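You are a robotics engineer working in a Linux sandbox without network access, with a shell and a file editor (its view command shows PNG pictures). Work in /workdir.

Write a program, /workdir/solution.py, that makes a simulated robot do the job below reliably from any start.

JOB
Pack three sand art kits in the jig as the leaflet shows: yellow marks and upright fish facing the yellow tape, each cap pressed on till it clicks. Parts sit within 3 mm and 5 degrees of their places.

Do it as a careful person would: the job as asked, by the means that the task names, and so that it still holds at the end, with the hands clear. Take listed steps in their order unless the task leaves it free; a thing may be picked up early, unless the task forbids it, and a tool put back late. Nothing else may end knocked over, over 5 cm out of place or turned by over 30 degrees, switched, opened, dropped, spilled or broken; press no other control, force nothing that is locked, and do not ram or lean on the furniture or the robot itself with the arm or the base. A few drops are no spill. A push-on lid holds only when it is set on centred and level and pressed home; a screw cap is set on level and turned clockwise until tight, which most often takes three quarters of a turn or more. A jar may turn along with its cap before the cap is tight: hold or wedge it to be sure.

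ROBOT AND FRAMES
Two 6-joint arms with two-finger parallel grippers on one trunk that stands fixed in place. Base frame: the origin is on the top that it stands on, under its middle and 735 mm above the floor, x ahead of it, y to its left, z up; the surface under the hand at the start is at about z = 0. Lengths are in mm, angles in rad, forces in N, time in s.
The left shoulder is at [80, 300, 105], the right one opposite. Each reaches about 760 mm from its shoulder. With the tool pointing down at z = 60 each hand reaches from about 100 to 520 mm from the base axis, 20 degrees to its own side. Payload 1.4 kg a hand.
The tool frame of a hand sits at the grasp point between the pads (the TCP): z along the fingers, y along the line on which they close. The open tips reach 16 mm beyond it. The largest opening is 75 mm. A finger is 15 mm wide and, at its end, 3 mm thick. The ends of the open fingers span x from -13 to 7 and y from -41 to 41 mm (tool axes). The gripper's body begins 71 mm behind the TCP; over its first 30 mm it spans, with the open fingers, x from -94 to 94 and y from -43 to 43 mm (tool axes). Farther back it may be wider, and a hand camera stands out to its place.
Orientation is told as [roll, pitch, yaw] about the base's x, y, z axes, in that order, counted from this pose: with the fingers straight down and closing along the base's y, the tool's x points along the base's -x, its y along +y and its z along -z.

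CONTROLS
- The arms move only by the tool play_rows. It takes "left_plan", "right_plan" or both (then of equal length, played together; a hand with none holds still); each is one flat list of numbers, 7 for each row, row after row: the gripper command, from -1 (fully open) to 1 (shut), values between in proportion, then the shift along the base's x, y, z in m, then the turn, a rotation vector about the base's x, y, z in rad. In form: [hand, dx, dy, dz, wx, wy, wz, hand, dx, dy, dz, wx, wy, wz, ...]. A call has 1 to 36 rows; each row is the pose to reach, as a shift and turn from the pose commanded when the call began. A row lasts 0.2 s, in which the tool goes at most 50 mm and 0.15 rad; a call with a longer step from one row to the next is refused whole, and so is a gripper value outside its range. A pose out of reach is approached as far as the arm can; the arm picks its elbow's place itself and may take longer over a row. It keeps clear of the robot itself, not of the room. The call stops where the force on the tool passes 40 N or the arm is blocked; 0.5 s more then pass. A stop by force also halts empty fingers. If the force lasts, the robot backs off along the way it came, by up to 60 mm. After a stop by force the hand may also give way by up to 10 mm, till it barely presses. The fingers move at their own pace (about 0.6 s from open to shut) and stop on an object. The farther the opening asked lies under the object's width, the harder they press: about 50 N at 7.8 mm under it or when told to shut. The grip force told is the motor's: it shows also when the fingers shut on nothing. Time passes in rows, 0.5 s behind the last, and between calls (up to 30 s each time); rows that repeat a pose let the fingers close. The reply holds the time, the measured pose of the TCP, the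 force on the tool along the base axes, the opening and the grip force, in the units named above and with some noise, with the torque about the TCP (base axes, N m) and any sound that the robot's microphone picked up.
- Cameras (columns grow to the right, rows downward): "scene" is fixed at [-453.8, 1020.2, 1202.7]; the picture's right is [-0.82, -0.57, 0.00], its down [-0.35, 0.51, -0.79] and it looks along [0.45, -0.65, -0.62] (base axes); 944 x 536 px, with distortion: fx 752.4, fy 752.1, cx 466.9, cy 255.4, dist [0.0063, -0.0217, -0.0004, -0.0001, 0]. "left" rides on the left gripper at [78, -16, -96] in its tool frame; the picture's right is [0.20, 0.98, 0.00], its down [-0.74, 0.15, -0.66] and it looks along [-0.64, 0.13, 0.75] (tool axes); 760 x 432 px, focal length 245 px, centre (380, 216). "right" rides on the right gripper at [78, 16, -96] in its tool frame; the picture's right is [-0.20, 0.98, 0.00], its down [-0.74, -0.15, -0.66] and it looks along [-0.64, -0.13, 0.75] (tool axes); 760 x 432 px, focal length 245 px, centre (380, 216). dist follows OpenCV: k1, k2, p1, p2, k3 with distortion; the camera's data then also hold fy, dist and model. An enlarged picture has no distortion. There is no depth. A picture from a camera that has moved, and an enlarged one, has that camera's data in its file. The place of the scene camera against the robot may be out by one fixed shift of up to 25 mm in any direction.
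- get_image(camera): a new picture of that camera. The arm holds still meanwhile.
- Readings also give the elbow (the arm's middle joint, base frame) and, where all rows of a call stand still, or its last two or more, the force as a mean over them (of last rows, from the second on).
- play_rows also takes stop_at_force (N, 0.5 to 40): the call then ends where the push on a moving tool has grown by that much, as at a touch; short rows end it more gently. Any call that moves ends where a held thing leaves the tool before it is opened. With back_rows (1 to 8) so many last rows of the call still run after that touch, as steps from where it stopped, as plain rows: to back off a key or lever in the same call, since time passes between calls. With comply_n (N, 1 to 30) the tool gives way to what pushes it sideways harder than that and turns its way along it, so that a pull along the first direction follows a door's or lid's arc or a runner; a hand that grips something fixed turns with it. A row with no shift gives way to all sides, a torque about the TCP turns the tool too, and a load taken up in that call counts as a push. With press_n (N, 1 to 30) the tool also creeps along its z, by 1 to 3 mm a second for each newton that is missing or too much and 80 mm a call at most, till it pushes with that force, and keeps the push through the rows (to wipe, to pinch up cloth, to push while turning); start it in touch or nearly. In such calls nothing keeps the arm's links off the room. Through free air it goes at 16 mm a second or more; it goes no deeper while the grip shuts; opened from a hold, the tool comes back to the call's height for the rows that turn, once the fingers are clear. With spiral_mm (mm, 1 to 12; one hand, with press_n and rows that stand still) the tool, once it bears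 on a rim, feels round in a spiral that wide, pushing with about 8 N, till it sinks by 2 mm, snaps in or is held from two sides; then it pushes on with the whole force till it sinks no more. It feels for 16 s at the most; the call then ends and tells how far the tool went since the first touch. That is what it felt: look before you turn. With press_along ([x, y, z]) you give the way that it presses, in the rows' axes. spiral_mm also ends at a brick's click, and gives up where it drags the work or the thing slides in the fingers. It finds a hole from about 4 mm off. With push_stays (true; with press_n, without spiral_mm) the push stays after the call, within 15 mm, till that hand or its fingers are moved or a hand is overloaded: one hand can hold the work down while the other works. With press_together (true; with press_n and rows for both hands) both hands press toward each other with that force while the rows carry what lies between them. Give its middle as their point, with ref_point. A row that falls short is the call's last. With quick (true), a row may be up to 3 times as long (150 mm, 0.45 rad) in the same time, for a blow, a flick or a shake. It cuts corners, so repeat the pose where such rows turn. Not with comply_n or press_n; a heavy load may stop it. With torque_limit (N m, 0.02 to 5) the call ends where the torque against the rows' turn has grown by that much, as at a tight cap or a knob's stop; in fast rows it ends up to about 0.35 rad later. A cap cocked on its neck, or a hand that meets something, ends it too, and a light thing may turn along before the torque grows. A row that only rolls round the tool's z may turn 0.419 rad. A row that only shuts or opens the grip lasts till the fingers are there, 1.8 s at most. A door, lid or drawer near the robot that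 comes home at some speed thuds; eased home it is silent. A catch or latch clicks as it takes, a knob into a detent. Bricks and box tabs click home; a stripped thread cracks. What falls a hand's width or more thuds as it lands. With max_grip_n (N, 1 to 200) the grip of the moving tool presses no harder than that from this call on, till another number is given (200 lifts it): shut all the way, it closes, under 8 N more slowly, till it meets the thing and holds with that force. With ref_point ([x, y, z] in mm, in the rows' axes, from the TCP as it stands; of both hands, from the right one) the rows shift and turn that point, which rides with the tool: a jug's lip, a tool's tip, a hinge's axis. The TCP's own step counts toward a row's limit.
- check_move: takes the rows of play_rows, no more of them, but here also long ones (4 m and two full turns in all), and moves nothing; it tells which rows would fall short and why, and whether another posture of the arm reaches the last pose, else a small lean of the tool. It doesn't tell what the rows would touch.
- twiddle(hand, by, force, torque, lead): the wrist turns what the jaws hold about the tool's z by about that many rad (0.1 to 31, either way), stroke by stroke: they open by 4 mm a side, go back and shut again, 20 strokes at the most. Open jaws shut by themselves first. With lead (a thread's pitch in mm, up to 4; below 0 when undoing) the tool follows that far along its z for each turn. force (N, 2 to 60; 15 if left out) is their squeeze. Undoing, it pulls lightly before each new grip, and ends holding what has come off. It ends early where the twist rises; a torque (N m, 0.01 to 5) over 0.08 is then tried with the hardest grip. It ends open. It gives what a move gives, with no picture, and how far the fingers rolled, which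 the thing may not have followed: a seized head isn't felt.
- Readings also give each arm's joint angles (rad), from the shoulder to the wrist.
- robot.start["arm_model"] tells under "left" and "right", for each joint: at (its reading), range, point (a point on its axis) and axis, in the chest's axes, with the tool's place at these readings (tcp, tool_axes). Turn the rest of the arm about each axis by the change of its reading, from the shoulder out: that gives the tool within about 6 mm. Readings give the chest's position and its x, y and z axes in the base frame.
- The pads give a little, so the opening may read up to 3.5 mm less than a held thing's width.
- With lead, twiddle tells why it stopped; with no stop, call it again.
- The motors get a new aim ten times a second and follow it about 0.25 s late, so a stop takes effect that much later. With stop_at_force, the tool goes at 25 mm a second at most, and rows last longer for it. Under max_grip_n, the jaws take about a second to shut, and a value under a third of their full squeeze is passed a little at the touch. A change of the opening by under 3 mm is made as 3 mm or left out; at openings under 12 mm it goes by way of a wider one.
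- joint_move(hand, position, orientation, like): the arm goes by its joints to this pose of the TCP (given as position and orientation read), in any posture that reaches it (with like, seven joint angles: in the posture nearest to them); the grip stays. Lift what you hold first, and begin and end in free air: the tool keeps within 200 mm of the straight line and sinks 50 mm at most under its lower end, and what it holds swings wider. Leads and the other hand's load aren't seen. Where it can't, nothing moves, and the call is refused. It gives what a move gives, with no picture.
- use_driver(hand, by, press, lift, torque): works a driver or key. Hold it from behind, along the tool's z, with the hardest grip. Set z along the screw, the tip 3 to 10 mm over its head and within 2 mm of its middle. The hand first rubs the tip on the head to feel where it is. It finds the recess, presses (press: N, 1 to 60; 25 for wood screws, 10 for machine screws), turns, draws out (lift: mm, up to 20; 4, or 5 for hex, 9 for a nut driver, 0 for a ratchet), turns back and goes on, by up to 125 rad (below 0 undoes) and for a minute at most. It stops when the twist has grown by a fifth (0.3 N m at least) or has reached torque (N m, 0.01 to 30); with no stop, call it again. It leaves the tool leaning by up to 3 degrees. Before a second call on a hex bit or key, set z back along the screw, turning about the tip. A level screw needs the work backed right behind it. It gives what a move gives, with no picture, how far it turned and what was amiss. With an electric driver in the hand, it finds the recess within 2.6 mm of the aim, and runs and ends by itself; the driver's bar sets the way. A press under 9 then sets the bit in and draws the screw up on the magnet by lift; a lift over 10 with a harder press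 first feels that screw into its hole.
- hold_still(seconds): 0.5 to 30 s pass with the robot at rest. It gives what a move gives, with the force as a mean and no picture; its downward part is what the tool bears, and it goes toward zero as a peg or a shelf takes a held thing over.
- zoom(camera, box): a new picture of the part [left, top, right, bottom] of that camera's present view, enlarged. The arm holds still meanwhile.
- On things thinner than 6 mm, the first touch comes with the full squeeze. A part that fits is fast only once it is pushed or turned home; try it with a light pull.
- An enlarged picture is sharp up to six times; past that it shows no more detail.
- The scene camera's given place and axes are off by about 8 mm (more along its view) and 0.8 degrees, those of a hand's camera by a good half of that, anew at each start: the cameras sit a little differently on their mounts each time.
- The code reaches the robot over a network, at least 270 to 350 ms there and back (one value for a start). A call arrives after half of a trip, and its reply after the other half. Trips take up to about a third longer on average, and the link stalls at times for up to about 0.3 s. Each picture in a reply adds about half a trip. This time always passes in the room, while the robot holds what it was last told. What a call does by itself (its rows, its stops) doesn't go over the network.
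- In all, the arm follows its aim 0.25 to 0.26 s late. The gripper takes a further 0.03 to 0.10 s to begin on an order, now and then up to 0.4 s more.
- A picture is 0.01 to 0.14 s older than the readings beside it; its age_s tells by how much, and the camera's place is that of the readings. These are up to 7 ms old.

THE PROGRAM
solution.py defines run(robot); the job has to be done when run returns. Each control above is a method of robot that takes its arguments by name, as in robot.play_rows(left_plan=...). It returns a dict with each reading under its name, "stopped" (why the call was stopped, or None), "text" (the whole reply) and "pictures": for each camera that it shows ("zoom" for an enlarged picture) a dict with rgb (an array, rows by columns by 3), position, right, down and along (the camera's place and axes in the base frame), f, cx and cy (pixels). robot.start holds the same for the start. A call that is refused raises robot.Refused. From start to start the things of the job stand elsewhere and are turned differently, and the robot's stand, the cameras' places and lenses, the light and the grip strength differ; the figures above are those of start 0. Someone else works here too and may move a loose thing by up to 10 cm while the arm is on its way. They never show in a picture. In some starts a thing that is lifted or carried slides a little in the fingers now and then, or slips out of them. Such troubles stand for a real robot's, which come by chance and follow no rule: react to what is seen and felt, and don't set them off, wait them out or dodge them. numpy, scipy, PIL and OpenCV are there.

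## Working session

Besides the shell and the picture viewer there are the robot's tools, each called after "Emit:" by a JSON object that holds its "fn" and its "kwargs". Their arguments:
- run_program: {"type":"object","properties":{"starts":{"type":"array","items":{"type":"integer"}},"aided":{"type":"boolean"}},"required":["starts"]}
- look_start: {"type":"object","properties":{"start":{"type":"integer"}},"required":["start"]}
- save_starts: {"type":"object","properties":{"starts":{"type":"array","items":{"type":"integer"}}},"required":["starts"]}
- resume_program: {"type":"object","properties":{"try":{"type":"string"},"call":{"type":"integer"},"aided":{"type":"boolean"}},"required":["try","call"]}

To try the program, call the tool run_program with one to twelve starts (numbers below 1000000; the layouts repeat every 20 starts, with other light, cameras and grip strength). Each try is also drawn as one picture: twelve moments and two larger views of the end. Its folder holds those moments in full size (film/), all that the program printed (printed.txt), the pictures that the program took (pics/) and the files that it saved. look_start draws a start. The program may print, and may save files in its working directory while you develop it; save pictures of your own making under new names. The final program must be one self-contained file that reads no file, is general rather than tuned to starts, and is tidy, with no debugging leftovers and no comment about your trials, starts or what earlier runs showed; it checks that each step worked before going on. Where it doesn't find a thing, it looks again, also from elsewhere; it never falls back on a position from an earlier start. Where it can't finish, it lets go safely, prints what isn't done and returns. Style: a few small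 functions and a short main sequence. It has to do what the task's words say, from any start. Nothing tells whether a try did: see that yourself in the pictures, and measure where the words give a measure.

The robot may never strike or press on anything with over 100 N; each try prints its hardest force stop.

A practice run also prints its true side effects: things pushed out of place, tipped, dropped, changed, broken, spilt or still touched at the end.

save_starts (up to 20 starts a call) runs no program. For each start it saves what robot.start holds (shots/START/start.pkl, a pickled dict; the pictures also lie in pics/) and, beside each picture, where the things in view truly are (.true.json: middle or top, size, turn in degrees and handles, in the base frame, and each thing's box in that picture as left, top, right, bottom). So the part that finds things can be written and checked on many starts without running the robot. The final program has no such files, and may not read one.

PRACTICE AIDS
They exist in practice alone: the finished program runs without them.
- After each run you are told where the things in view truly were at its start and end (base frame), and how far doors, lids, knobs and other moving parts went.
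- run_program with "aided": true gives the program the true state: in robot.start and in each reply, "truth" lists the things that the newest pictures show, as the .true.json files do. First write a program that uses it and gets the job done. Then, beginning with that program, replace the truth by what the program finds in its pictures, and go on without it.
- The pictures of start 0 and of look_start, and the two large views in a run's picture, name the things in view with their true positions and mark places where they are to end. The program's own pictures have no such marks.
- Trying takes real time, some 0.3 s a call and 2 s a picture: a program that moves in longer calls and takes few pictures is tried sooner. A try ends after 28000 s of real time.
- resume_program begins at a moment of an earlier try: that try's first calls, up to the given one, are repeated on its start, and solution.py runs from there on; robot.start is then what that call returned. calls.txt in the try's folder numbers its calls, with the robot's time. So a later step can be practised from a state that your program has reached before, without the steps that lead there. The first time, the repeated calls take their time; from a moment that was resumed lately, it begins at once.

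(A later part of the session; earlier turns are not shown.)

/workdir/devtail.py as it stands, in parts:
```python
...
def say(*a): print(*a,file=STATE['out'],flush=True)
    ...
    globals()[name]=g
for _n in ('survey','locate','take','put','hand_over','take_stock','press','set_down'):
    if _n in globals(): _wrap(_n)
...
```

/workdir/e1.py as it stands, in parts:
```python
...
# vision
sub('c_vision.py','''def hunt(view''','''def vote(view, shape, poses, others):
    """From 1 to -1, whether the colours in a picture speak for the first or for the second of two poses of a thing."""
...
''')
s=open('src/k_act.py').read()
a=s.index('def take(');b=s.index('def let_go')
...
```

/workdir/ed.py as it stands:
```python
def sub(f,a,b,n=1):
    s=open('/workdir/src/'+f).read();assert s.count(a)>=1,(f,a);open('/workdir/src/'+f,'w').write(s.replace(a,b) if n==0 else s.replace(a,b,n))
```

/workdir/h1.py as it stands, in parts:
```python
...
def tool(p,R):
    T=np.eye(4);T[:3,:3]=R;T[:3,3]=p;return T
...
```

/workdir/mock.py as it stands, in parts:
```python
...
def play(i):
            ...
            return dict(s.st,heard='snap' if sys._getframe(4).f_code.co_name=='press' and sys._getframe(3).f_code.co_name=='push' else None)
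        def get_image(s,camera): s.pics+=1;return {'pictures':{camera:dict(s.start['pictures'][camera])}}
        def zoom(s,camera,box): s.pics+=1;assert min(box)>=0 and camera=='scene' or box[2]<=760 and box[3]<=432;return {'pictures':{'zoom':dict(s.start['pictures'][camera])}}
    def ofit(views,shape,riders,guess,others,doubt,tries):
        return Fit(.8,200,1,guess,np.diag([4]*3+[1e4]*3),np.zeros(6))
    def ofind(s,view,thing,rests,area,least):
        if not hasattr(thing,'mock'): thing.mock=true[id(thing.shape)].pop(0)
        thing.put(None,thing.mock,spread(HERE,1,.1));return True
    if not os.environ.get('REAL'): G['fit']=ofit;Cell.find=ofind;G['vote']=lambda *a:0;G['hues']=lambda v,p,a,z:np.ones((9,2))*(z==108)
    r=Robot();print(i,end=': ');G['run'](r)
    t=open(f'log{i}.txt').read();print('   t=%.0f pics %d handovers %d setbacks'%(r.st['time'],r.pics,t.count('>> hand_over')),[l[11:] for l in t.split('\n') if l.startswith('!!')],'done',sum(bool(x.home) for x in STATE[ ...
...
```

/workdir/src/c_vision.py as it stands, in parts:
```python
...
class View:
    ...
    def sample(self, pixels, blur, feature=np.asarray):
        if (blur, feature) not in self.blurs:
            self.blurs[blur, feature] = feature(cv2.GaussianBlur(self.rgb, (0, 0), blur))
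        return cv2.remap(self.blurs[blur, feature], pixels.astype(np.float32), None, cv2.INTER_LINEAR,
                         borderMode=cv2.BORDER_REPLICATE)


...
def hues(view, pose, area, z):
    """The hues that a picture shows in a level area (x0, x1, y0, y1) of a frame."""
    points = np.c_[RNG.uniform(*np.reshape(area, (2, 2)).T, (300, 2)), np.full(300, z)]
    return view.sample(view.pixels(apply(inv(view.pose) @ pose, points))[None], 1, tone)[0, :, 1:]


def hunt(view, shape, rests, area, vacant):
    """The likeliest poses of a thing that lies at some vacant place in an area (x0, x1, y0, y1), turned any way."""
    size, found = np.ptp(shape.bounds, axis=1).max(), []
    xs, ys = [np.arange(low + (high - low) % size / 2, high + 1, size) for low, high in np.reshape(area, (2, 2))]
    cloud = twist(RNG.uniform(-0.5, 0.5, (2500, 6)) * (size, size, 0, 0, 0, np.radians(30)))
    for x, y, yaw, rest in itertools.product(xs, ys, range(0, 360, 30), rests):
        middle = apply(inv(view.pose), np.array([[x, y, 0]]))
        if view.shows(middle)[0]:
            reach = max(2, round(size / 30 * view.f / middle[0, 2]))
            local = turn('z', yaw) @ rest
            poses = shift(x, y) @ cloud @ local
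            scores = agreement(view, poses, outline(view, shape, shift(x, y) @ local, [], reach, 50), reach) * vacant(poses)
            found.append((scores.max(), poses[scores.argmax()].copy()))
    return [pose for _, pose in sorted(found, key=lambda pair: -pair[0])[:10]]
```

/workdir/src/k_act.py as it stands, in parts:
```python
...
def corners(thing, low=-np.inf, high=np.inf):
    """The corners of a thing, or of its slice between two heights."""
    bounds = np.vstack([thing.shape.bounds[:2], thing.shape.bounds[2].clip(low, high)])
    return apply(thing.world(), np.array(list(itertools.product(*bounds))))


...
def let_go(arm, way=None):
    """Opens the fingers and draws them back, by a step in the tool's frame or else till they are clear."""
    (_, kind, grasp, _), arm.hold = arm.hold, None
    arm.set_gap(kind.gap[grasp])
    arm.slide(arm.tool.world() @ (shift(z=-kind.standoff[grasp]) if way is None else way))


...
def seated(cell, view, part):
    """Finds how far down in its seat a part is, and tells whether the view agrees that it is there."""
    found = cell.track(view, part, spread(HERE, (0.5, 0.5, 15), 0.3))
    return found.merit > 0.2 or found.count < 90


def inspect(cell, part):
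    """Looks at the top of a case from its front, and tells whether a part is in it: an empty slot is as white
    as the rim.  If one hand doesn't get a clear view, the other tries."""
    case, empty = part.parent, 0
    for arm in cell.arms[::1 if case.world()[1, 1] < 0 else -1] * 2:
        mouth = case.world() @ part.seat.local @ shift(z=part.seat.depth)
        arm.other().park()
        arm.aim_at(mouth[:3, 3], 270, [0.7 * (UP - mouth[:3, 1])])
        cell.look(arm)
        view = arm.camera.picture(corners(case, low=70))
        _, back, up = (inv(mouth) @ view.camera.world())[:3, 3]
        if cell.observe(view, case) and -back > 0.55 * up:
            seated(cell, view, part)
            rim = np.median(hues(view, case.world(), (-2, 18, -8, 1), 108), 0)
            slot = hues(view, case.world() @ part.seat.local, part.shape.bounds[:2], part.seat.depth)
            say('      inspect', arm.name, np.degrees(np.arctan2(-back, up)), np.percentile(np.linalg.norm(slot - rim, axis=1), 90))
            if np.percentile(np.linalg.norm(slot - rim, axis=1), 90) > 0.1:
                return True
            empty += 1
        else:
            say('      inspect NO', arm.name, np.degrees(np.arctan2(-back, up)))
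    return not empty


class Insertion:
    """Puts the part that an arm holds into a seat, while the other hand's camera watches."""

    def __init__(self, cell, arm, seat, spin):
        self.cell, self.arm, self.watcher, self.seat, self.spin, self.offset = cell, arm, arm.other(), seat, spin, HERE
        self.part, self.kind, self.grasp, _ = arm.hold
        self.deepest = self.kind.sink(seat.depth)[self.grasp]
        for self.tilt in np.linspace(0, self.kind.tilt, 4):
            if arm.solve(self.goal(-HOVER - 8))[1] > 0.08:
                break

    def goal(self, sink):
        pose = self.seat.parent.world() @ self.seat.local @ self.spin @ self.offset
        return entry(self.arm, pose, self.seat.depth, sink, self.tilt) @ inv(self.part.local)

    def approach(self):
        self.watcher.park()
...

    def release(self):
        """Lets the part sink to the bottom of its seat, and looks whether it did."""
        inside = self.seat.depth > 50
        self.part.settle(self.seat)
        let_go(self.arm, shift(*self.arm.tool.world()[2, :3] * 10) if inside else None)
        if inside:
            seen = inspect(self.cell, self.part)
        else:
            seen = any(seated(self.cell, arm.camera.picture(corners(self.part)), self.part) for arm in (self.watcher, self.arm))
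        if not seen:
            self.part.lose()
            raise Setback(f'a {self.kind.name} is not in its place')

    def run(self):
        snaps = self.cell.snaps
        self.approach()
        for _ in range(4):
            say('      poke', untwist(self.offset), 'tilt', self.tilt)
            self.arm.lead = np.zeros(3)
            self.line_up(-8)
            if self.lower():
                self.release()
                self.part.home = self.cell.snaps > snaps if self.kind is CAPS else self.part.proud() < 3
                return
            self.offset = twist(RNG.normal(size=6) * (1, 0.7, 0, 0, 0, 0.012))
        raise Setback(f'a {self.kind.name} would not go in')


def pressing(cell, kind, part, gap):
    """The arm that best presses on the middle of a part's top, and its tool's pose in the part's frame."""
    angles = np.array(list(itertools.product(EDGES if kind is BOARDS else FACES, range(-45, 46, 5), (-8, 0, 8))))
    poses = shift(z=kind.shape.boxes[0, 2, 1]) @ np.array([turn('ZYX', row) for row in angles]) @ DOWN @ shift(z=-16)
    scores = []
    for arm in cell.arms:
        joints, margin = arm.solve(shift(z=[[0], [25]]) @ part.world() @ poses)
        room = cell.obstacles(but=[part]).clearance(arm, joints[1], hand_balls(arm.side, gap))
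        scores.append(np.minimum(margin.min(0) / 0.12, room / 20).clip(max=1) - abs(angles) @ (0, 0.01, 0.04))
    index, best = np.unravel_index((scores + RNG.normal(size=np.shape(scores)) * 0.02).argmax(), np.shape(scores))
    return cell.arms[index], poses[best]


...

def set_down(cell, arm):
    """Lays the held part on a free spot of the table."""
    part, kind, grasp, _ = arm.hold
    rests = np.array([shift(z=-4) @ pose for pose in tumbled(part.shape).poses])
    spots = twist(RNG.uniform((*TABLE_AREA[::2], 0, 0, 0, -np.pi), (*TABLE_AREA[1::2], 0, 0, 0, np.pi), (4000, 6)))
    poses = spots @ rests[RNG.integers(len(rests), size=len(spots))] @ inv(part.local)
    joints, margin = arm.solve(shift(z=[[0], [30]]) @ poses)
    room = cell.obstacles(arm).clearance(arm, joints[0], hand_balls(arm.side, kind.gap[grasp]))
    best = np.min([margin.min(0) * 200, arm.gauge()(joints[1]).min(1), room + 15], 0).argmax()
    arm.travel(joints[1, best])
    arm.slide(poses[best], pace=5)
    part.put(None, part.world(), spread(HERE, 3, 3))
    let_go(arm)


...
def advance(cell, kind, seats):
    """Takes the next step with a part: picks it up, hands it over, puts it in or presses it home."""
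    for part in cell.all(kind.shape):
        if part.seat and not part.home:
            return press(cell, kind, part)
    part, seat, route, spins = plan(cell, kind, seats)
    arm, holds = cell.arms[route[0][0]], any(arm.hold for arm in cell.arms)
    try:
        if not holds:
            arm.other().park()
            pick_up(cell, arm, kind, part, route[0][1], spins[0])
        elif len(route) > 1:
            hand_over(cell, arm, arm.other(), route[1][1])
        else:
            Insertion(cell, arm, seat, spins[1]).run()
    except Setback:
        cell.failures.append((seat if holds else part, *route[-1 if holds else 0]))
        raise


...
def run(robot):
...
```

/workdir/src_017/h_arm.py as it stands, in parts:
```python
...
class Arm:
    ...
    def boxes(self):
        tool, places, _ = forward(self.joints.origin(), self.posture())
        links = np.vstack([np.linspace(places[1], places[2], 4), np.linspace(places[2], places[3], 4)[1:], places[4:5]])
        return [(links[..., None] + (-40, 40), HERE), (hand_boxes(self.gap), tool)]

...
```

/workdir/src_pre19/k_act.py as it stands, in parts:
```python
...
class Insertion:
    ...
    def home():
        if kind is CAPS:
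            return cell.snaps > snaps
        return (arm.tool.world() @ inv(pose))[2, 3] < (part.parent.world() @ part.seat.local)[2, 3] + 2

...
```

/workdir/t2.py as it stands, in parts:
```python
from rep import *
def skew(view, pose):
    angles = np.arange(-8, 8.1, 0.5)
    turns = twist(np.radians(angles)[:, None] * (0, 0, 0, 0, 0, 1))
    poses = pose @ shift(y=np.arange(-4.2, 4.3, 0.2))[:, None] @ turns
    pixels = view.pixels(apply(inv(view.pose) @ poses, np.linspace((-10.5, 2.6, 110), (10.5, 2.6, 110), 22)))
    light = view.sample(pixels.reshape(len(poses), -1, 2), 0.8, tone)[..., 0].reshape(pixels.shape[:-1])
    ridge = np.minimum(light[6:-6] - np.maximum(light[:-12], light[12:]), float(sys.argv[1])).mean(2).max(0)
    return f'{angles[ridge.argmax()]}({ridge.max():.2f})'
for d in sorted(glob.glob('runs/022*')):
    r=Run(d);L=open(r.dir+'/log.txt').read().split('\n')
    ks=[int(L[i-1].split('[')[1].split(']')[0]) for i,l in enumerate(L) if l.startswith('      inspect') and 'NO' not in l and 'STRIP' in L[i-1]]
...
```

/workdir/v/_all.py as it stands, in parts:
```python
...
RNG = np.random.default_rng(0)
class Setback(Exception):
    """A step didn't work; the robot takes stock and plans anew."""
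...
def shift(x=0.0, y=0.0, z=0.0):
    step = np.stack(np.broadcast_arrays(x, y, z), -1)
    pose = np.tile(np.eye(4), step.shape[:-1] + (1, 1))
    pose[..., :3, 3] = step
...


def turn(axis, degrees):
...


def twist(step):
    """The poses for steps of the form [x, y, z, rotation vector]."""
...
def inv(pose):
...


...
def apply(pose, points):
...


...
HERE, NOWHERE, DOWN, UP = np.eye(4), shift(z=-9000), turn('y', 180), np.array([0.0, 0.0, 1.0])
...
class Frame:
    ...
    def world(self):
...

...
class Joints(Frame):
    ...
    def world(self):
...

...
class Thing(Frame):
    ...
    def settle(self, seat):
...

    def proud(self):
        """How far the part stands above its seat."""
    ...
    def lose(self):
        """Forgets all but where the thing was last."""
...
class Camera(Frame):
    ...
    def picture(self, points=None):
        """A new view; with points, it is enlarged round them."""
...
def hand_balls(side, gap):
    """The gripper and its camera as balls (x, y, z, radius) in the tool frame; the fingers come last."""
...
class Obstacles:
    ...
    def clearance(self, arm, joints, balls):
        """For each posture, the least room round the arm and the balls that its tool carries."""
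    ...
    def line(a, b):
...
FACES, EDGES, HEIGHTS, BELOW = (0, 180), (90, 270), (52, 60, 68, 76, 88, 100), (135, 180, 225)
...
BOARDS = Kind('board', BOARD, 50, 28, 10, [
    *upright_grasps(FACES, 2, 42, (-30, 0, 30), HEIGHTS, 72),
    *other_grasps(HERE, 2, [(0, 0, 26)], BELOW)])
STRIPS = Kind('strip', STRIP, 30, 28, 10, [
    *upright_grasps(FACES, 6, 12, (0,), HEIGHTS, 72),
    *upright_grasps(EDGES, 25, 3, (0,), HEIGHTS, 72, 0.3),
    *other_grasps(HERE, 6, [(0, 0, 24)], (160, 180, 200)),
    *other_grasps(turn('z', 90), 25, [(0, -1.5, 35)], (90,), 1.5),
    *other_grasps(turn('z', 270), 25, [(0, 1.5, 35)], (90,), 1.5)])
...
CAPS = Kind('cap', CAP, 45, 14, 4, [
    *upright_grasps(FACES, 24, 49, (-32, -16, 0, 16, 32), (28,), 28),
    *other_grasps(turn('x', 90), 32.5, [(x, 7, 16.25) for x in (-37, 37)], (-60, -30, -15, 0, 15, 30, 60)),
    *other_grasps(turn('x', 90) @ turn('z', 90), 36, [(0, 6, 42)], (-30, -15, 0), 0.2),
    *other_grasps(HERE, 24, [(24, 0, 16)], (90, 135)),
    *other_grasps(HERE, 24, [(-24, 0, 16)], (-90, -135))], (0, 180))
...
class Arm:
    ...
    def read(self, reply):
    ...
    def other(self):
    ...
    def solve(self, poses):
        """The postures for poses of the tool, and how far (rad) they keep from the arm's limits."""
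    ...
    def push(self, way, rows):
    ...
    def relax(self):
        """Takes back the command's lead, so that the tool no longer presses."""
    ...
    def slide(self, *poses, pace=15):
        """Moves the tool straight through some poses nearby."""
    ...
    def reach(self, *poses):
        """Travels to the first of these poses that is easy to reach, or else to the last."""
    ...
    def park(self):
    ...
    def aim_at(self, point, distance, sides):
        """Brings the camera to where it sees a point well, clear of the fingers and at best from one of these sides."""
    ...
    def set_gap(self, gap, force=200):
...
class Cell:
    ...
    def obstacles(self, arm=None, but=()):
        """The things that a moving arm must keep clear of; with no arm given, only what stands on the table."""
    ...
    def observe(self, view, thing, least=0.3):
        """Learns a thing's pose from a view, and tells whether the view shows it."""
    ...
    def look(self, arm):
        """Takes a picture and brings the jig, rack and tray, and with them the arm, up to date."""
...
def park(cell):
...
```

```bash
cd /workdir && cat > e2.py <<'E'
from ed import sub
sub('c_vision.py','''def hunt(view''','''def skew(view, pose):
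    """By how many degrees a strip is turned from this pose; the top edge of its card shows as a bright line."""
    angles = np.arange(-8, 8.1, 0.5)
    poses = pose @ shift(y=np.arange(-4.2, 4.3, 0.2))[:, None] @ twist(np.outer(np.radians(angles), (0, 0, 0, 0, 0, 1)))
    pixels = view.pixels(apply(inv(view.pose) @ poses, np.linspace((-10.5, 2.6, 110), (10.5, 2.6, 110), 22)))
    light = view.sample(pixels.reshape(len(poses), -1, 2), 0.8, tone)[..., 0].reshape(pixels.shape[:-1])
    return angles[(light[6:-6] - np.maximum(light[:-12], light[12:])).mean(2).max(0).argmax()]


def hunt(view''')
s=open('src/k_act.py').read()
a=s.index('def inspect(');b=s.index('class Insertion')
s=s[:a]+s[b:]
a=s.index('    def release(self)');b=s.index('    def run(self)')
s=s[:a]+'''    def release(self):
        """Lets the part sink to the bottom of its seat; what stays in plain view is looked at straight away."""
        self.part.settle(self.seat)
        if self.seat.depth > 50:
            return let_go(self.arm, shift(*self.arm.tool.world()[2, :3] * 10))
        let_go(self.arm)
        if not any(seated(self.cell, arm.camera.picture(corners(self.part)), self.part) for arm in (self.watcher, self.arm)):
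            self.part.lose()
            raise Setback(f'a {self.kind.name} is not in its place')

'''+s[b:]
s=s.replace("self.part.home = self.cell.snaps > snaps if self.kind is CAPS else self.part.proud() < 3","self.part.home = self.kind is CAPS and self.cell.snaps > snaps")
a=s.index('def pressing(');b=s.index('def set_down')
s=s[:a]+'''def inspect(cell, part):
    """Looks at the top of a case from its front to see that a part is in it, since an empty slot is as white
    as the rim.  Gives the view that shows the part, or None if neither hand gets such a view."""
    case, empty = part.parent, False
    for arm in cell.arms[::1 if case.world()[1, 1] < 0 else -1] * 2:
        mouth = case.world() @ part.seat.local @ shift(z=part.seat.depth)
        arm.other().park()
        arm.aim_at(mouth[:3, 3], 270, [0.7 * (UP - mouth[:3, 1])])
        cell.look(arm)
        view = arm.camera.picture(corners(case, low=70))
        _, back, up = (inv(mouth) @ view.camera.world())[:3, 3]
        if cell.observe(view, case) and -back > 0.5 * up:
            seated(cell, view, part)
            rim = np.median(hues(view, case.world(), (-2, 18, -8, 1), 108), 0)
            slot = hues(view, case.world() @ part.seat.local, part.shape.bounds[:2], part.seat.depth)
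            empty = np.percentile(np.linalg.norm(slot - rim, axis=1), 90) < 0.11
            say('      inspect', arm.name, np.degrees(np.arctan2(-back, up)), np.percentile(np.linalg.norm(slot - rim, axis=1), 90))
            if not empty:
                return view
        else:
            say('      inspect NO', arm.name, np.degrees(np.arctan2(-back, up)))
    if empty:
        part.lose()
        raise Setback('a part is not in its case')


def poise(cell, thing, point, sides, gap):
    """Brings the fingertips of the better arm, so far apart, to just over a point on top of a thing.
    Gives the arm, and the pose of its tool with the tips' lowest corner at that point."""
    angles = np.array(list(itertools.product(sides, range(-45, 46, 5), (-8, 0, 8))))
    poses = shift(*point) @ np.array([turn('ZYX', row) for row in angles]) @ DOWN @ shift(z=-16)
    scores = []
    for arm in cell.arms:
        joints, margin = arm.solve(shift(z=[[0], [25]]) @ thing.world() @ poses)
        room = cell.obstacles(but=[thing]).clearance(arm, joints[1], hand_balls(arm.side, gap))
        scores.append(np.minimum(margin.min(0) / 0.12, room / 20).clip(max=1) - abs(angles) @ (0, 0.01, 0.04))
    index, best = np.unravel_index((scores + RNG.normal(size=np.shape(scores)) * 0.02).argmax(), np.shape(scores))
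    arm, pose = cell.arms[index], shift(z=6 * abs(poses[best, 2, 0])) @ poses[best]
    arm.other().park()
    arm.set_gap(gap)
    arm.reach(*shift(z=[50, 37, 25]) @ thing.world() @ pose)
    cell.look(arm)
    for rise in (25, 20, 6):
        cell.observe(arm.camera.picture(corners(thing, low=thing.shape.bounds[2, 1] - 50)), thing)
        arm.slide(shift(z=rise) @ thing.world() @ pose, pace=6)
    return arm, thing.world() @ pose


def square_up(cell, strip):
    """Lays a strip flat against the back of its pocket, by pinching its top together with the board behind it.
    The opening tells whether the fingers were too low and met the case, or too high and missed the strip."""
    arm, pose = poise(cell, strip.parent, (strip.seat.local[0, 3], 0.8, 108), FACES, 30)
    rise = 1.5
    for _ in range(5):
        arm.slide(shift(z=rise) @ pose, pace=4)
        arm.set_gap(6, 5)
        gap = arm.gap
        arm.set_gap(30)
        say('      square', rise, gap)
        if 7.5 < gap < 14:
            break
        rise += 1.5 if gap >= 14 else -1.5
    arm.slide(shift(z=25) @ pose, pace=8)


def press(cell, kind, part):
    """Presses a part home with the fingertips.  On a cap they stand astride the tab, and press till it clicks."""
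    gap, force, snaps = (14, 31, cell.snaps) if kind is CAPS else (0, 10, cell.snaps)
    arm, pose = poise(cell, part, (0, 0, kind.shape.boxes[0, 2, 1]), EDGES if kind is BOARDS else FACES, gap)
    arm.lead = np.zeros(3)
    while cell.snaps == snaps and (arm.force[2] < force or arm.lead[2] > -15) and arm.lead[2] > -120:
        arm.push(-UP * (8 if arm.force[2] < 20 else 5), 3)
    arm.relax()
    part.home = cell.snaps > snaps or kind is not CAPS
    arm.slide(shift(z=25) @ pose, pace=8)
    if not part.home:
        part.depth, part.seat = part.depth - part.proud(), None
        raise Setback('a cap did not click')
    part.settle(part.seat)


def finish(cell, kind, part):
    """Sees to it that a part which was let go in its seat is there, straight and all the way down."""
    for attempt in range(3 if part.seat.depth > 50 else 0):
        view = inspect(cell, part)
        say('      skew', kind is STRIPS and view and skew(view, part.parent.world() @ part.seat.local), part.proud())
        if not (view and kind is STRIPS and part.proud() < 3 and (attempt == 0 or abs(skew(view, part.parent.world() @ part.seat.local)) > 3)):
            break
        square_up(cell, part)
    if kind is CAPS or part.proud() >= 3:
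        press(cell, kind, part)
    part.home = True


'''+s[b:]
s=s.replace("return press(cell, kind, part)","return finish(cell, kind, part)").replace("puts it in or presses it home.","puts it in or sees it home.")
open('src/k_act.py','w').write(s)
E
python e2.py && sed -i "s/G\['vote'\]=lambda \*a:0;/G['vote']=lambda *a:0;G['skew']=lambda *a:0;/" mock.py && sed -i "s/'take_stock','press'/'take_stock','square_up','press'/" devtail.py && ./build.sh && export OMP_NUM_THREADS=1 OPENBLAS_NUM_THREADS=1 && (python mock.py 3 0 & python mock.py 14 5; wait)
```

```text
1804 solution.py
14: cpu 34 rss 156 
   t=1384 pics 307 handovers 8 setbacks [] done 15
3: cpu 37 rss 156 
   t=1329 pics 271 handovers 2 setbacks [] done 15
0: cpu 42 rss 189 
   t=1578 pics 323 handovers 6 setbacks [] done 15
5: cpu 46 rss 186 ['#154 no free way']
   t=1329 pics 293 handovers 5 setbacks ['no free way'] done 15
```

Emit:
{"fn": "run_program", "kwargs": {"starts": [43,45,46,49,50,51,52,53], "aided": true}}

```text
start 43: the program ran to its end; ended at 1849 s after 962 calls; force stops 0; side effects: none; picture: runs/023_start43/film.png
truly, at the start (base frame, mm): packing jig middle [249.0, -85.0, 20.0], turned 144.0 degrees; clear kit case middle [197.0, 137.0, 65.0], turned -91.0 degrees; fish picture board middle [214.0, -375.0, 71.0], turned -90.0 degrees; carded sand strip middle [215.0, -458.0, 67.0], turned -90.0 degrees; long peeling stick middle [213.0, -509.0, 68.0], turned -90.0 degrees; clear kit case middle [277.0, 135.0, 65.0], turned -91.0 degrees; fish picture board middle [294.0, -375.0, 71.0], turned -90.0 degrees; carded sand strip middle [295.0, -458.0, 67.0], turned -90.0 degrees; long peeling stick middle [294.0, -512.0, 68.0], turned -90.0 degrees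; clear kit case middle [357.0, 134.0, 65.0], turned -91.0 degrees; fish picture board middle [377.0, -375.0, 71.0], turned -90.0 degrees; carded sand strip middle [375.0, -458.0, 67.0], turned -90.0 degrees; long peeling stick middle [376.0, -508.0, 68.0], turned -90.0 degrees; red header cap middle [220.0, 289.0, 21.0], turned 55.0 degrees; red header cap middle [279.0, 253.0, 33.0], turned -91.0 degrees; red header cap middle [373.0, 303.0, 21.0], turned -176.0 degrees
truly, at the end (base frame, mm): packing jig middle [249.0, -85.0, 20.0], turned 144.0 degrees; clear kit case middle [249.0, -86.0, 64.0], turned 144.0 degrees; fish picture board middle [156.0, -22.0, 73.0], turned 144.0 degrees; carded sand strip middle [271.0, -96.0, 69.0], turned 144.0 degrees; long peeling stick middle [229.0, -66.0, 70.0], turned -22.0 degrees; clear kit case middle [338.0, -151.0, 64.0], turned 144.0 degrees; fish picture board middle [336.0, -157.0, 73.0], turned 144.0 degrees; carded sand strip middle [360.0, -161.0, 69.0], turned 144.0 degrees; long peeling stick middle [318.0, -132.0, 70.0], turned -51.0 degrees; clear kit case middle [160.0, -19.0, 64.0], turned 144.0 degrees; fish picture board middle [247.0, -92.0, 73.0], turned 144.0 degrees; carded sand strip middle [180.0, -29.0, 69.0], turned 144.0 degrees; long peeling stick middle [138.0, -2.0, 70.0], turned 136.0 degrees; red header cap middle [338.0, -151.0, 128.0], turned 144.0 degrees; red header cap middle [249.0, -86.0, 128.0], turned 144.0 degrees; red header cap middle [160.0, -19.0, 128.0], turned -36.0 degrees
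cpu 186 rss 293

start 45: the program ran to its end; ended at 244 s after 48 calls; force stops 0; side effects: none; picture: runs/023_start45/film.png
truly, at the start (base frame, mm): packing jig middle [275.0, 180.0, 20.0], turned -90.0 degrees; clear kit case middle [215.0, 437.0, 65.0], turned -90.0 degrees; fish picture board middle [214.0, -75.0, 71.0], turned -90.0 degrees; carded sand strip middle [215.0, -158.0, 67.0], turned -90.0 degrees; long peeling stick middle [213.0, -209.0, 68.0], turned -90.0 degrees; clear kit case middle [295.0, 437.0, 65.0], turned -90.0 degrees; fish picture board middle [294.0, -75.0, 71.0], turned -90.0 degrees; carded sand strip middle [295.0, -158.0, 67.0], turned -90.0 degrees; long peeling stick middle [294.0, -212.0, 68.0], turned -90.0 degrees; clear kit case middle [375.0, 437.0, 65.0], turned -90.0 degrees; fish picture board middle [377.0, -75.0, 71.0], turned -90.0 degrees; carded sand strip middle [375.0, -158.0, 67.0], turned -90.0 degrees; long peeling stick middle [376.0, -208.0, 68.0], turned -90.0 degrees; red header cap middle [215.0, 555.0, 33.0], turned -90.0 degrees; red header cap middle [312.0, 591.0, 21.0], turned -105.0 degrees; red header cap middle [390.0, 562.0, 21.0], turned -52.0 degrees
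truly, at the end (base frame, mm): packing jig middle [275.0, 180.0, 20.0], turned -90.0 degrees; clear kit case middle [215.0, 437.0, 65.0], turned -90.0 degrees; fish picture board middle [214.0, -75.0, 71.0], turned -90.0 degrees; carded sand strip middle [215.0, -158.0, 67.0], turned -90.0 degrees; long peeling stick middle [213.0, -209.0, 68.0], turned -90.0 degrees; clear kit case middle [295.0, 437.0, 65.0], turned -90.0 degrees; fish picture board middle [294.0, -75.0, 71.0], turned -90.0 degrees; carded sand strip middle [295.0, -158.0, 67.0], turned -90.0 degrees; long peeling stick middle [294.0, -212.0, 68.0], turned -90.0 degrees; clear kit case middle [375.0, 437.0, 65.0], turned -90.0 degrees; fish picture board middle [377.0, -75.0, 71.0], turned -90.0 degrees; carded sand strip middle [375.0, -158.0, 67.0], turned -90.0 degrees; long peeling stick middle [376.0, -208.0, 68.0], turned -90.0 degrees; red header cap middle [215.0, 555.0, 33.0], turned -90.0 degrees; red header cap middle [312.0, 591.0, 21.0], turned -105.0 degrees; red header cap middle [390.0, 562.0, 21.0], turned -52.0 degrees
Gave up: something of the job is not to be seen.  Not packed: 3 x case, 3 x board, 3 x strip, 3 x stick, 3 x cap.
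cpu 100 rss 326 ['#47 something of the job is not to be seen']

start 46: the program ran to its end; ended at 2947 s after 1233 calls; force stops 0; side effects: kit cap1 is still touched; picture: runs/023_start46/film.png
truly, at the start (base frame, mm): packing jig middle [263.0, -85.0, 20.0], turned 168.0 degrees; clear kit case middle [215.0, 137.0, 65.0], turned -90.0 degrees; fish picture board middle [214.0, -375.0, 71.0], turned -90.0 degrees; carded sand strip middle [215.0, -458.0, 67.0], turned -90.0 degrees; long peeling stick middle [213.0, -509.0, 68.0], turned -90.0 degrees; clear kit case middle [295.0, 137.0, 65.0], turned -90.0 degrees; fish picture board middle [294.0, -375.0, 71.0], turned -90.0 degrees; carded sand strip middle [295.0, -458.0, 67.0], turned -90.0 degrees; long peeling stick middle [294.0, -512.0, 68.0], turned -90.0 degrees; clear kit case middle [375.0, 137.0, 65.0], turned -90.0 degrees; fish picture board middle [377.0, -375.0, 71.0], turned -90.0 degrees; carded sand strip middle [375.0, -458.0, 67.0], turned -90.0 degrees; long peeling stick middle [376.0, -508.0, 68.0], turned -90.0 degrees; red header cap middle [219.0, 241.0, 21.0], turned 8.0 degrees; red header cap middle [249.0, 300.0, 21.0], turned 6.0 degrees; red header cap middle [372.0, 290.0, 21.0], turned 61.0 degrees
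truly, at the end (base frame, mm): packing jig middle [263.0, -85.0, 20.0], turned 168.0 degrees; clear kit case middle [156.0, -61.0, 64.0], turned 168.0 degrees; fish picture board middle [263.0, -92.0, 73.0], turned 168.0 degrees; carded sand strip middle [285.0, -85.0, 69.0], turned 168.0 degrees; clear kit case middle [370.0, -108.0, 64.0], turned 168.0 degrees; fish picture board middle [156.0, -67.0, 73.0], turned 168.0 degrees; long peeling stick middle [345.0, -100.0, 70.0], turned -22.0 degrees; clear kit case middle [264.0, -85.0, 64.0], turned 168.0 degrees; fish picture board middle [368.0, -114.0, 73.0], turned 168.0 degrees; carded sand strip middle [393.0, -108.0, 69.0], turned 168.0 degrees; red header cap middle [370.0, -108.0, 128.0], turned 168.0 degrees; red header cap middle [218.0, -443.0, 82.0], turned 25.0 degrees; red header cap middle [264.0, -85.0, 128.0], turned 168.0 degrees; card board middle [294.0, -425.0, 17.0], turned -90.0 degrees; cream cloth tub middle [375.0, -676.0, 35.0], turned 180.0 degrees; teal t-shirt middle [389.0, -686.0, 37.0], its own corners (two of the hem, then the upper outer ends) [[387.0, -614.0, 6.0], [380.0, -668.0, 6.0], [287.0, -715.0, 5.0], [461.0, -628.0, 5.0]], the middle of its top edge [372.0, -768.0, 8.0], 19% lying open
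Gave up: a cap is not where it was.  Not packed: 1 x cap.
cpu 396 rss 368 ['#864 a cap has slid in the fingers', '#885 a cap is not where it was', '#910 a cap is not where it was', '#930 a cap has slid in the fingers', '#997 a cap has slid in the fingers', '#1019 a cap is not where it was', '#1040 a cap has slid in the fingers', '#1061 a cap is not where it was', '#1133 a cap is not where it was', '#1160 a cap is not where it was', '#1181 a cap has slid in the fingers', '#1202 a cap has slid in the fingers', '#1226 a cap is not where it was', '#1231 halted', '#1232 halted', '#1233 halted', '#1233 an arm is held up']

start 49: the program ran to its end; ended at 1625 s after 881 calls; force stops 0; side effects: none; picture: runs/023_start49/film.png
truly, at the start (base frame, mm): packing jig middle [207.0, 115.0, 20.0], turned 172.0 degrees; clear kit case middle [165.0, 487.0, 65.0], turned -90.0 degrees; fish picture board middle [164.0, -25.0, 71.0], turned -90.0 degrees; carded sand strip middle [165.0, -108.0, 67.0], turned -90.0 degrees; long peeling stick middle [163.0, -159.0, 68.0], turned -90.0 degrees; clear kit case middle [245.0, 487.0, 65.0], turned -90.0 degrees; fish picture board middle [244.0, -25.0, 71.0], turned -90.0 degrees; carded sand strip middle [245.0, -108.0, 67.0], turned -90.0 degrees; long peeling stick middle [244.0, -162.0, 68.0], turned -90.0 degrees; clear kit case middle [325.0, 487.0, 65.0], turned -90.0 degrees; fish picture board middle [327.0, -25.0, 71.0], turned -90.0 degrees; carded sand strip middle [325.0, -108.0, 67.0], turned -90.0 degrees; long peeling stick middle [326.0, -158.0, 68.0], turned -90.0 degrees; red header cap middle [171.0, 647.0, 21.0], turned -131.0 degrees; red header cap middle [245.0, 605.0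, 33.0], turned -90.0 degrees; red header cap middle [325.0, 605.0, 33.0], turned -90.0 degrees
truly, at the end (base frame, mm): packing jig middle [207.0, 115.0, 20.0], turned 172.0 degrees; clear kit case middle [316.0, 100.0, 64.0], turned 172.0 degrees; carded sand strip middle [119.0, 132.0, 69.0], turned 172.0 degrees; long peeling stick middle [289.0, 105.0, 70.0], turned -127.0 degrees; clear kit case middle [207.0, 115.0, 64.0], turned 172.0 degrees; fish picture board middle [207.0, 108.0, 73.0], turned 172.0 degrees; carded sand strip middle [231.0, 117.0, 69.0], turned 172.0 degrees; long peeling stick middle [180.0, 123.0, 70.0], turned 27.0 degrees; clear kit case middle [98.0, 130.0, 64.0], turned 172.0 degrees; fish picture board middle [316.0, 93.0, 73.0], turned 172.0 degrees; carded sand strip middle [338.0, 101.0, 69.0], turned 172.0 degrees; red header cap middle [98.0, 130.0, 128.0], turned -8.0 degrees; red header cap middle [316.0, 100.0, 128.0], turned 172.0 degrees; red header cap middle [207.0, 115.0, 129.0], turned 172.0 degrees
cpu 191 rss 300 ['#797 the hands have no place to meet']

start 50: the program ran to its end; ended at 1467 s after 825 calls; force stops 0; side effects: none; picture: runs/023_start50/film.png
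truly, at the start (base frame, mm): packing jig middle [275.0, -120.0, 20.0], turned -90.0 degrees; clear kit case middle [215.0, 137.0, 65.0], turned -90.0 degrees; fish picture board middle [214.0, -375.0, 71.0], turned -90.0 degrees; carded sand strip middle [215.0, -458.0, 67.0], turned -90.0 degrees; long peeling stick middle [212.0, -509.0, 68.0], turned -88.0 degrees; clear kit case middle [295.0, 137.0, 65.0], turned -90.0 degrees; fish picture board middle [294.0, -375.0, 71.0], turned -90.0 degrees; carded sand strip middle [295.0, -458.0, 67.0], turned -90.0 degrees; long peeling stick middle [294.0, -512.0, 68.0], turned -90.0 degrees; clear kit case middle [375.0, 137.0, 65.0], turned -90.0 degrees; fish picture board middle [377.0, -375.0, 71.0], turned -90.0 degrees; carded sand strip middle [375.0, -458.0, 67.0], turned -90.0 degrees; long peeling stick middle [376.0, -508.0, 68.0], turned -90.0 degrees; red header cap middle [215.0, 255.0, 33.0], turned -90.0 degrees; red header cap middle [295.0, 255.0, 33.0], turned -90.0 degrees; red header cap middle [375.0, 255.0, 33.0], turned -90.0 degrees
truly, at the end (base frame, mm): packing jig middle [275.0, -120.0, 20.0], turned -90.0 degrees; clear kit case middle [275.0, -119.0, 64.0], turned -90.0 degrees; fish picture board middle [282.0, -10.0, 73.0], turned -90.0 degrees; carded sand strip middle [271.0, -208.0, 69.0], turned -90.0 degrees; long peeling stick middle [273.0, -148.0, 70.0], turned -11.0 degrees; clear kit case middle [276.0, -230.0, 64.0], turned -90.0 degrees; fish picture board middle [282.0, -118.0, 73.0], turned -90.0 degrees; carded sand strip middle [271.0, 13.0, 69.0], turned -90.0 degrees; long peeling stick middle [274.0, -257.0, 70.0], turned -15.0 degrees; clear kit case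 middle [276.0, -10.0, 64.0], turned -90.0 degrees; fish picture board middle [282.0, -232.0, 73.0], turned -90.0 degrees; carded sand strip middle [271.0, -96.0, 69.0], turned -90.0 degrees; long peeling stick middle [274.0, -37.0, 70.0], turned 13.0 degrees; red header cap middle [276.0, -230.0, 128.0], turned -90.0 degrees; red header cap middle [276.0, -10.0, 128.0], turned 90.0 degrees; red header cap middle [275.0, -119.0, 128.0], turned 91.0 degrees
cpu 176 rss 290 ['#255 halted']

start 51: the program ran to its end; ended at 1649 s after 916 calls; force stops 0; side effects: none; picture: runs/023_start51/film.png
truly, at the start (base frame, mm): packing jig middle [252.0, -81.0, 20.0], turned 9.0 degrees; clear kit case middle [215.0, 137.0, 65.0], turned -90.0 degrees; fish picture board middle [214.0, -375.0, 71.0], turned -90.0 degrees; carded sand strip middle [215.0, -458.0, 67.0], turned -90.0 degrees; long peeling stick middle [213.0, -509.0, 68.0], turned -90.0 degrees; clear kit case middle [295.0, 137.0, 65.0], turned -90.0 degrees; fish picture board middle [294.0, -375.0, 71.0], turned -90.0 degrees; carded sand strip middle [295.0, -458.0, 67.0], turned -90.0 degrees; long peeling stick middle [294.0, -512.0, 68.0], turned -90.0 degrees; clear kit case middle [375.0, 137.0, 65.0], turned -90.0 degrees; fish picture board middle [377.0, -375.0, 71.0], turned -90.0 degrees; carded sand strip middle [375.0, -458.0, 67.0], turned -90.0 degrees; long peeling stick middle [376.0, -508.0, 68.0], turned -90.0 degrees; red header cap middle [215.0, 255.0, 33.0], turned -90.0 degrees; red header cap middle [295.0, 255.0, 33.0], turned -90.0 degrees; red header cap middle [369.0, 303.0, 21.0], turned -13.0 degrees
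truly, at the end (base frame, mm): packing jig middle [252.0, -81.0, 20.0], turned 9.0 degrees; clear kit case middle [253.0, -81.0, 64.0], turned 9.0 degrees; fish picture board middle [360.0, -58.0, 73.0], turned 10.0 degrees; clear kit case middle [361.0, -63.0, 64.0], turned 10.0 degrees; fish picture board middle [252.0, -74.0, 73.0], turned 9.0 degrees; clear kit case middle [144.0, -99.0, 64.0], turned 9.0 degrees; fish picture board middle [144.0, -94.0, 73.0], turned 9.0 degrees; red header cap middle [253.0, -81.0, 128.0], turned -170.0 degrees; red header cap middle [361.0, -63.0, 128.0], turned -170.0 degrees; red header cap middle [145.0, -99.0, 129.0], turned -171.0 degrees
cpu 200 rss 290 ['#109 a case would not go in']

start 52: the program ran to its end; ended at 1672 s after 897 calls; force stops 0; side effects: none; picture: runs/023_start52/film.png
truly, at the start (base frame, mm): packing jig middle [240.0, 1.0, 20.0], turned -173.0 degrees; clear kit case middle [215.0, 137.0, 65.0], turned -90.0 degrees; fish picture board middle [214.0, -375.0, 71.0], turned -90.0 degrees; carded sand strip middle [215.0, -458.0, 67.0], turned -90.0 degrees; long peeling stick middle [213.0, -509.0, 68.0], turned -90.0 degrees; clear kit case middle [295.0, 137.0, 65.0], turned -90.0 degrees; fish picture board middle [294.0, -375.0, 71.0], turned -90.0 degrees; carded sand strip middle [295.0, -458.0, 67.0], turned -90.0 degrees; long peeling stick middle [294.0, -512.0, 68.0], turned -90.0 degrees; clear kit case middle [375.0, 137.0, 65.0], turned -90.0 degrees; fish picture board middle [377.0, -375.0, 71.0], turned -90.0 degrees; carded sand strip middle [375.0, -458.0, 67.0], turned -90.0 degrees; long peeling stick middle [376.0, -508.0, 68.0], turned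 -90.0 degrees; red header cap middle [215.0, 255.0, 33.0], turned -90.0 degrees; red header cap middle [295.0, 255.0, 33.0], turned -90.0 degrees; red header cap middle [390.0, 285.0, 21.0], turned -50.0 degrees
truly, at the end (base frame, mm): packing jig middle [240.0, 1.0, 20.0], turned -173.0 degrees; clear kit case middle [350.0, 15.0, 64.0], turned -173.0 degrees; fish picture board middle [130.0, -19.0, 73.0], turned -173.0 degrees; carded sand strip middle [151.0, -5.0, 69.0], turned -173.0 degrees; long peeling stick middle [213.0, 1.0, 70.0], turned -24.0 degrees; clear kit case middle [241.0, 1.0, 64.0], turned -173.0 degrees; long peeling stick middle [103.0, -12.0, 70.0], turned 36.0 degrees; clear kit case middle [130.0, -13.0, 64.0], turned -173.0 degrees; fish picture board middle [241.0, -5.0, 73.0], turned -173.0 degrees; carded sand strip middle [264.0, 9.0, 69.0], turned -173.0 degrees; red header cap middle [130.0, -13.0, 128.0], turned -173.0 degrees; red header cap middle [350.0, 15.0, 128.0], turned -172.0 degrees; red header cap middle [241.0, 1.0, 128.0], turned 7.0 degrees
cpu 175 rss 300

start 53: the program ran to its end; ended at 1653 s after 885 calls; force stops 0; side effects: none; picture: runs/023_start53/film.png
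truly, at the start (base frame, mm): packing jig middle [238.0, -44.0, 20.0], turned 173.0 degrees; clear kit case middle [221.0, 147.0, 65.0], turned -96.0 degrees; fish picture board middle [214.0, -375.0, 71.0], turned -90.0 degrees; carded sand strip middle [215.0, -458.0, 67.0], turned -90.0 degrees; long peeling stick middle [212.0, -507.0, 68.0], turned -91.0 degrees; clear kit case middle [300.0, 139.0, 65.0], turned -96.0 degrees; fish picture board middle [294.0, -375.0, 71.0], turned -90.0 degrees; carded sand strip middle [295.0, -458.0, 67.0], turned -90.0 degrees; long peeling stick middle [294.0, -512.0, 68.0], turned -90.0 degrees; clear kit case middle [380.0, 131.0, 65.0], turned -96.0 degrees; fish picture board middle [377.0, -375.0, 71.0], turned -90.0 degrees; carded sand strip middle [375.0, -458.0, 67.0], turned -90.0 degrees; long peeling stick middle [376.0, -508.0, 68.0], turned -90.0 degrees; red header cap middle [233.0, 265.0, 33.0], turned -96.0 degrees; red header cap middle [272.0, 251.0, 21.0], turned -100.0 degrees; red header cap middle [370.0, 270.0, 21.0], turned 96.0 degrees
truly, at the end (base frame, mm): packing jig middle [238.0, -44.0, 20.0], turned 173.0 degrees; clear kit case middle [239.0, -43.0, 64.0], turned 173.0 degrees; fish picture board middle [128.0, -35.0, 73.0], turned 173.0 degrees; carded sand strip middle [150.0, -28.0, 69.0], turned 173.0 degrees; long peeling stick middle [212.0, -36.0, 70.0], turned -39.0 degrees; clear kit case middle [348.0, -57.0, 64.0], turned 173.0 degrees; fish picture board middle [238.0, -49.0, 73.0], turned 173.0 degrees; carded sand strip middle [262.0, -41.0, 69.0], turned 173.0 degrees; long peeling stick middle [322.0, -50.0, 70.0], turned -37.0 degrees; clear kit case middle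 [128.0, -30.0, 64.0], turned 173.0 degrees; fish picture board middle [349.0, -64.0, 73.0], turned 173.0 degrees; carded sand strip middle [371.0, -55.0, 69.0], turned 173.0 degrees; long peeling stick middle [101.0, -24.0, 70.0], turned 39.0 degrees; red header cap middle [239.0, -43.0, 128.0], turned -7.0 degrees; red header cap middle [348.0, -57.0, 128.0], turned 174.0 degrees; red header cap middle [128.0, -30.0, 128.0], turned -7.0 degrees
cpu 180 rss 302
```

```bash
cd /workdir && export OMP_NUM_THREADS=1 OPENBLAS_NUM_THREADS=1 && python fin.py 023 | cut -c1-200; for d in runs/023*; do echo "$(basename $d | cut -c5-) $(grep -h '  square\|  skew -\?[0-9]' $d/log.txt | awk '{if($1=="square") printf "(%s:%s) ", $2,$3; else printf "%s ", $2}')"; done; grep "find\|>>\|SETB" runs/023_start45/log.txt | cut -c1-170
```

```text
023_start43 15 worst mm 2.7 deg 0 []
start43 -3.0 (1.5:8.2) -0.5 -7.0 (1.5:7.0) (0.0:18.7) (1.5:7.0) (0.0:18.3) (1.5:18.7) 0.0 -1.5 (1.5:6.6) (0.0:7.0) (-1.5:18.7) (0.0:18.7) (1.5:6.6) -1.0 
start45 
start46 0.0 (1.5:8.4) 0.0 -1.5 (1.5:6.8) (0.0:18.4) (1.5:8.1) 0.0 0.0 (1.5:6.7) (0.0:8.2) 0.0 
start49 0.0 (1.5:6.8) (0.0:9.9) 0.0 -0.5 (1.5:18.7) (3.0:8.2) 0.0 0.0 (1.5:7.8) 0.5 
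start50 5.5 (1.5:7.0) (0.0:18.3) (1.5:7.0) (0.0:18.7) (1.5:18.7) 0.0 0.5 (1.5:14.8) (3.0:7.0) (1.5:8.6) 0.0 0.0 (1.5:18.7) (3.0:6.6) (1.5:8.2) 0.0 
start51 0.0 (1.5:8.3) 0.5 0.5 (1.5:10.9) 0.5 1.0 (1.5:7.0) (0.0:8.0) -1.0 
start52 5.0 (1.5:18.5) (3.0:7.0) (1.5:18.5) (3.0:7.0) (1.5:8.5) -0.5 -1.0 (1.5:8.2) 0.0 -1.0 (1.5:6.5) (0.0:6.8) (-1.5:18.5) (0.0:8.2) 0.0 
start53 0.0 (1.5:18.3) (3.0:8.1) 0.0 0.0 (1.5:18.6) (3.0:8.1) 0.0 -0.5 (1.5:7.2) (0.0:6.7) (-1.5:18.3) (0.0:18.6) (1.5:8.1) 0.0 
>> survey 
>> locate    
    find scene JIG True [(0.89, 18), (0.89, 17), (0.89, 5), (0.74, 9)] [282.49  20.53   0.  ] -85.2 [0. 0. 1.]
    find scene RACK False [(0.33, 26), (0.16, 34), (0.15, 32), (0.14, 33)] [    0.     0. -9000.] 0.0 [0. 0. 1.]
    find scene TRAY True [(0.7, 47), (0.7, 46), (0.7, 41), (0.69, 45)] [301.47 498.2    0.  ] -92.8 [0. 0. 1.]
    find left JIG True [(0.57, 69), (0.57, 56), (0.56, 68), (0.55, 66)] [243.26  59.41   0.  ] -90.9 [0. 0. 1.]
    find left TRAY True [(0.68, 91), (0.67, 88), (0.66, 90), (0.64, 78)] [289.78 492.2    0.  ] -90.2 [0. 0. 1.]
    find left RACK False [(0.11, 108), (0.08, 112), (0.08, 110), (0.07, 109)] [    0.     0. -9000.] 0.0 [0. 0. 1.]
    find right RACK False [(0.44, 136), (0.33, 124), (0.32, 134), (0.3, 133)] [    0.     0. -9000.] 0.0 [0. 0. 1.]
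    find left RACK False [(0.09, 160), (0.09, 156), (0.07, 157), (0.07, 149)] [    0.     0. -9000.] 0.0 [0. 0. 1.]
    find left RACK False [(0.1, 180), (0.08, 178), (0.05, 181), (0.05, 177)] [    0.     0. -9000.] 0.0 [0. 0. 1.]
    find right RACK False [(0.08, 189), (0.06, 199), (0.06, 198), (0.06, 192)] [    0.     0. -9000.] 0.0 [0. 0. 1.]
    find left RACK False [(0.12, 216), (0.09, 226), (0.08, 218), (0.07, 224)] [    0.     0. -9000.] 0.0 [0. 0. 1.]
    find right RACK True [(0.54, 237), (0.45, 245), (0.35, 234), (0.14, 244)] [ 371.84 -119.25    0.  ] -90.2 [0. 0. 1.]
    find right RACK False [(0.5, 252), (0.32, 254), (0.31, 262), (0.16, 265)] [ 371.84 -119.25    0.  ] -90.2 [0. 0. 1.]
    find right RACK True [(0.48, 278), (0.3, 282), (0.28, 287), (0.28, 280)] [ 376.03 -101.32    0.  ] -96.0 [0. 0. 1.]
    find right RACK False [(0.47, 296), (0.35, 302), (0.28, 309), (0.26, 306)] [ 376.03 -101.32    0.  ] -96.0 [0. 0. 1.]
    find left RACK True [(0.35, 333), (0.32, 321), (0.28, 332), (0.25, 335)] [ 356.24 -118.93    0.  ] -91.6 [0. 0. 1.]
    find right RACK False [(0.53, 354), (0.53, 345), (0.49, 359), (0.25, 357)] [ 356.24 -118.93    0.  ] -91.6 [0. 0. 1.]
!! SETBACK something of the job is not to be seenTraceback (most recent call last):
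  File "/workdir/fin.py", line 19, in <module>
    print(d[14:],len(last),'worst mm %.1f deg %.0f'%(max(v[0] for v in last.values()),max(max(abs(v[1]),v[2]) for v in last.values())),[(k,np.round(v)) for k,v in last.items() if v[0]>2.9 or abs(v[1])>4 or v[2]>4])
                                                     ~~~^^^^^^^^^^^^^^^^^^^^^^^^^^^^^
ValueError: max() iterable argument is empty
```

```bash
cd /workdir && export OMP_NUM_THREADS=1 OPENBLAS_NUM_THREADS=1 && python rep.py 023_start45 18 69 136 237; head -30 runs/023_start45/log.txt | cut -c1-150
```

```text
>> survey 
#1 t=4 left rows=17 d=[-31.91   3.5  506.68] p=[367.6 299.7 620.8] f=[ 2.2 -0.8  3.1] gap=74.9  
#2 t=9 right rows=17 d=[-31.01  -3.3  501.48] p=[ 367.2 -300.   620.8] f=[-0.7 -0.8 -2.3] gap=74.9  
>> locate    
#3 zoom {'camera': 'scene', 'box': [189, 107, 944, 536]}
    find scene JIG True [(0.89, 18), (0.89, 17), (0.89, 5), (0.74, 9)] [282.49  20.53   0.  ] -85.2 [0. 0. 1.]
    find scene RACK False [(0.33, 26), (0.16, 34), (0.15, 32), (0.14, 33)] [    0.     0. -9000.] 0.0 [0. 0. 1.]
    find scene TRAY True [(0.7, 47), (0.7, 46), (0.7, 41), (0.69, 45)] [301.47 498.2    0.  ] -92.8 [0. 0. 1.]
#4 t=30 left rows=13 d=[  -2.83 -179.24 -259.98] p=[362.6 121.5 366.9] f=[ 0.3  0.5 -2.5] gap=74.9  
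#5 t=33 left rows=12 d=[-130.08  -60.35 -135.01] p=[232.3  59.7 230.2] f=[ 1.3 -1.1  1.1] gap=74.9  
#6 get_image {'camera': 'left'}
    fit[55] fingers merit 0.84 n 184 sh 0.57 step [ 1.76 -1.42 -1.19 -0.17 -0.01  0.15] sd [4.03 4.05 4.02 0.3  0.3  0.3 ]
    find left JIG True [(0.57, 69), (0.57, 56), (0.56, 68), (0.55, 66)] [243.26  59.41   0.  ] -90.9 [0. 0. 1.]
#7 t=44 left rows=24 d=[ 51.54 216.42 -30.69] p=[284.  277.7 198.4] f=[0.7 0.8 1.4] gap=74.9  
#8 t=50 left rows=23 d=[-23.48 204.59  25.15] p=[261.2 481.5 223.1] f=[0.3 0.5 0.6] gap=74.9  
#9 get_image {'camera': 'left'}
    fit[77] fingers merit 0.74 n 182 sh 0.57 step [ 0.04  0.01 -0.16 -0.06 -0.01  0.06] sd [0.38 0.32 0.63 0.23 0.26 0.27]
    find left TRAY True [(0.68, 91), (0.67, 88), (0.66, 90), (0.64, 78)] [289.78 492.2    0.  ] -90.2 [0. 0. 1.]
#10 t=58 left rows=8 d=[  22.89 -190.46   -6.44] p=[282.7 292.6 216.8] f=[-0.5  0.1  0.1] gap=74.9  
#11 get_image {'camera': 'left'}
    fit[97] TRAY merit 0.74 n 300 sh 0.48 step [ 3.75 -0.52 -1.94  0.11 -0.37 -0.09] sd [4.32 6.71 2.97 0.81 0.72 0.59]
    fit[98] fingers merit 0.80 n 183 sh 0.57 step [ 0.01 -0.   -0.06 -0.02 -0.02  0.03] sd [0.27 0.25 0.46 0.19 0.23 0.26]
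    find left RACK False [(0.11, 108), (0.08, 112), (0.08, 110), (0.07, 109)] [    0.     0. -9000.] 0.0 [0. 0. 1.]
#12 t=68 left rows=14 d=[ 89.51  17.69 153.7 ] p=[371.7 308.4 367. ] f=[-1.1  0.2  0.7] gap=74.9  
#13 t=72 left rows=13 d=[ -6.19  -9.37 262.97] p=[366.6 299.6 631.6] f=[-0.2 -0.2 -2.8] gap=74.9  
#14 t=78 right rows=23 d=[ -89.13  136.67 -402.9 ] p=[ 278.3 -165.3  222.4] f=[ 0.3 -0.6  1.1] gap=74.9  
#15 get_image {'camera': 'right'}
    fit[121] fingers merit 0.66 n 219 sh 0.51 step [  7.02   0.93 -12.16   0.25  -0.13  -0.21] sd [4.03 4.05 4.02 0.3  0.3  0.3 ]
    find right RACK False [(0.44, 136), (0.33, 124), (0.32, 134), (0.3, 133)] [    0.     0. -9000.] 0.0 [0. 0. 1.]
#16 t=90 right rows=23 d=[  86.79 -134.7   401.08] p=[ 363.7 -296.3  620.4] f=[-0.7  1.1 -3.4] gap=74.9  
```

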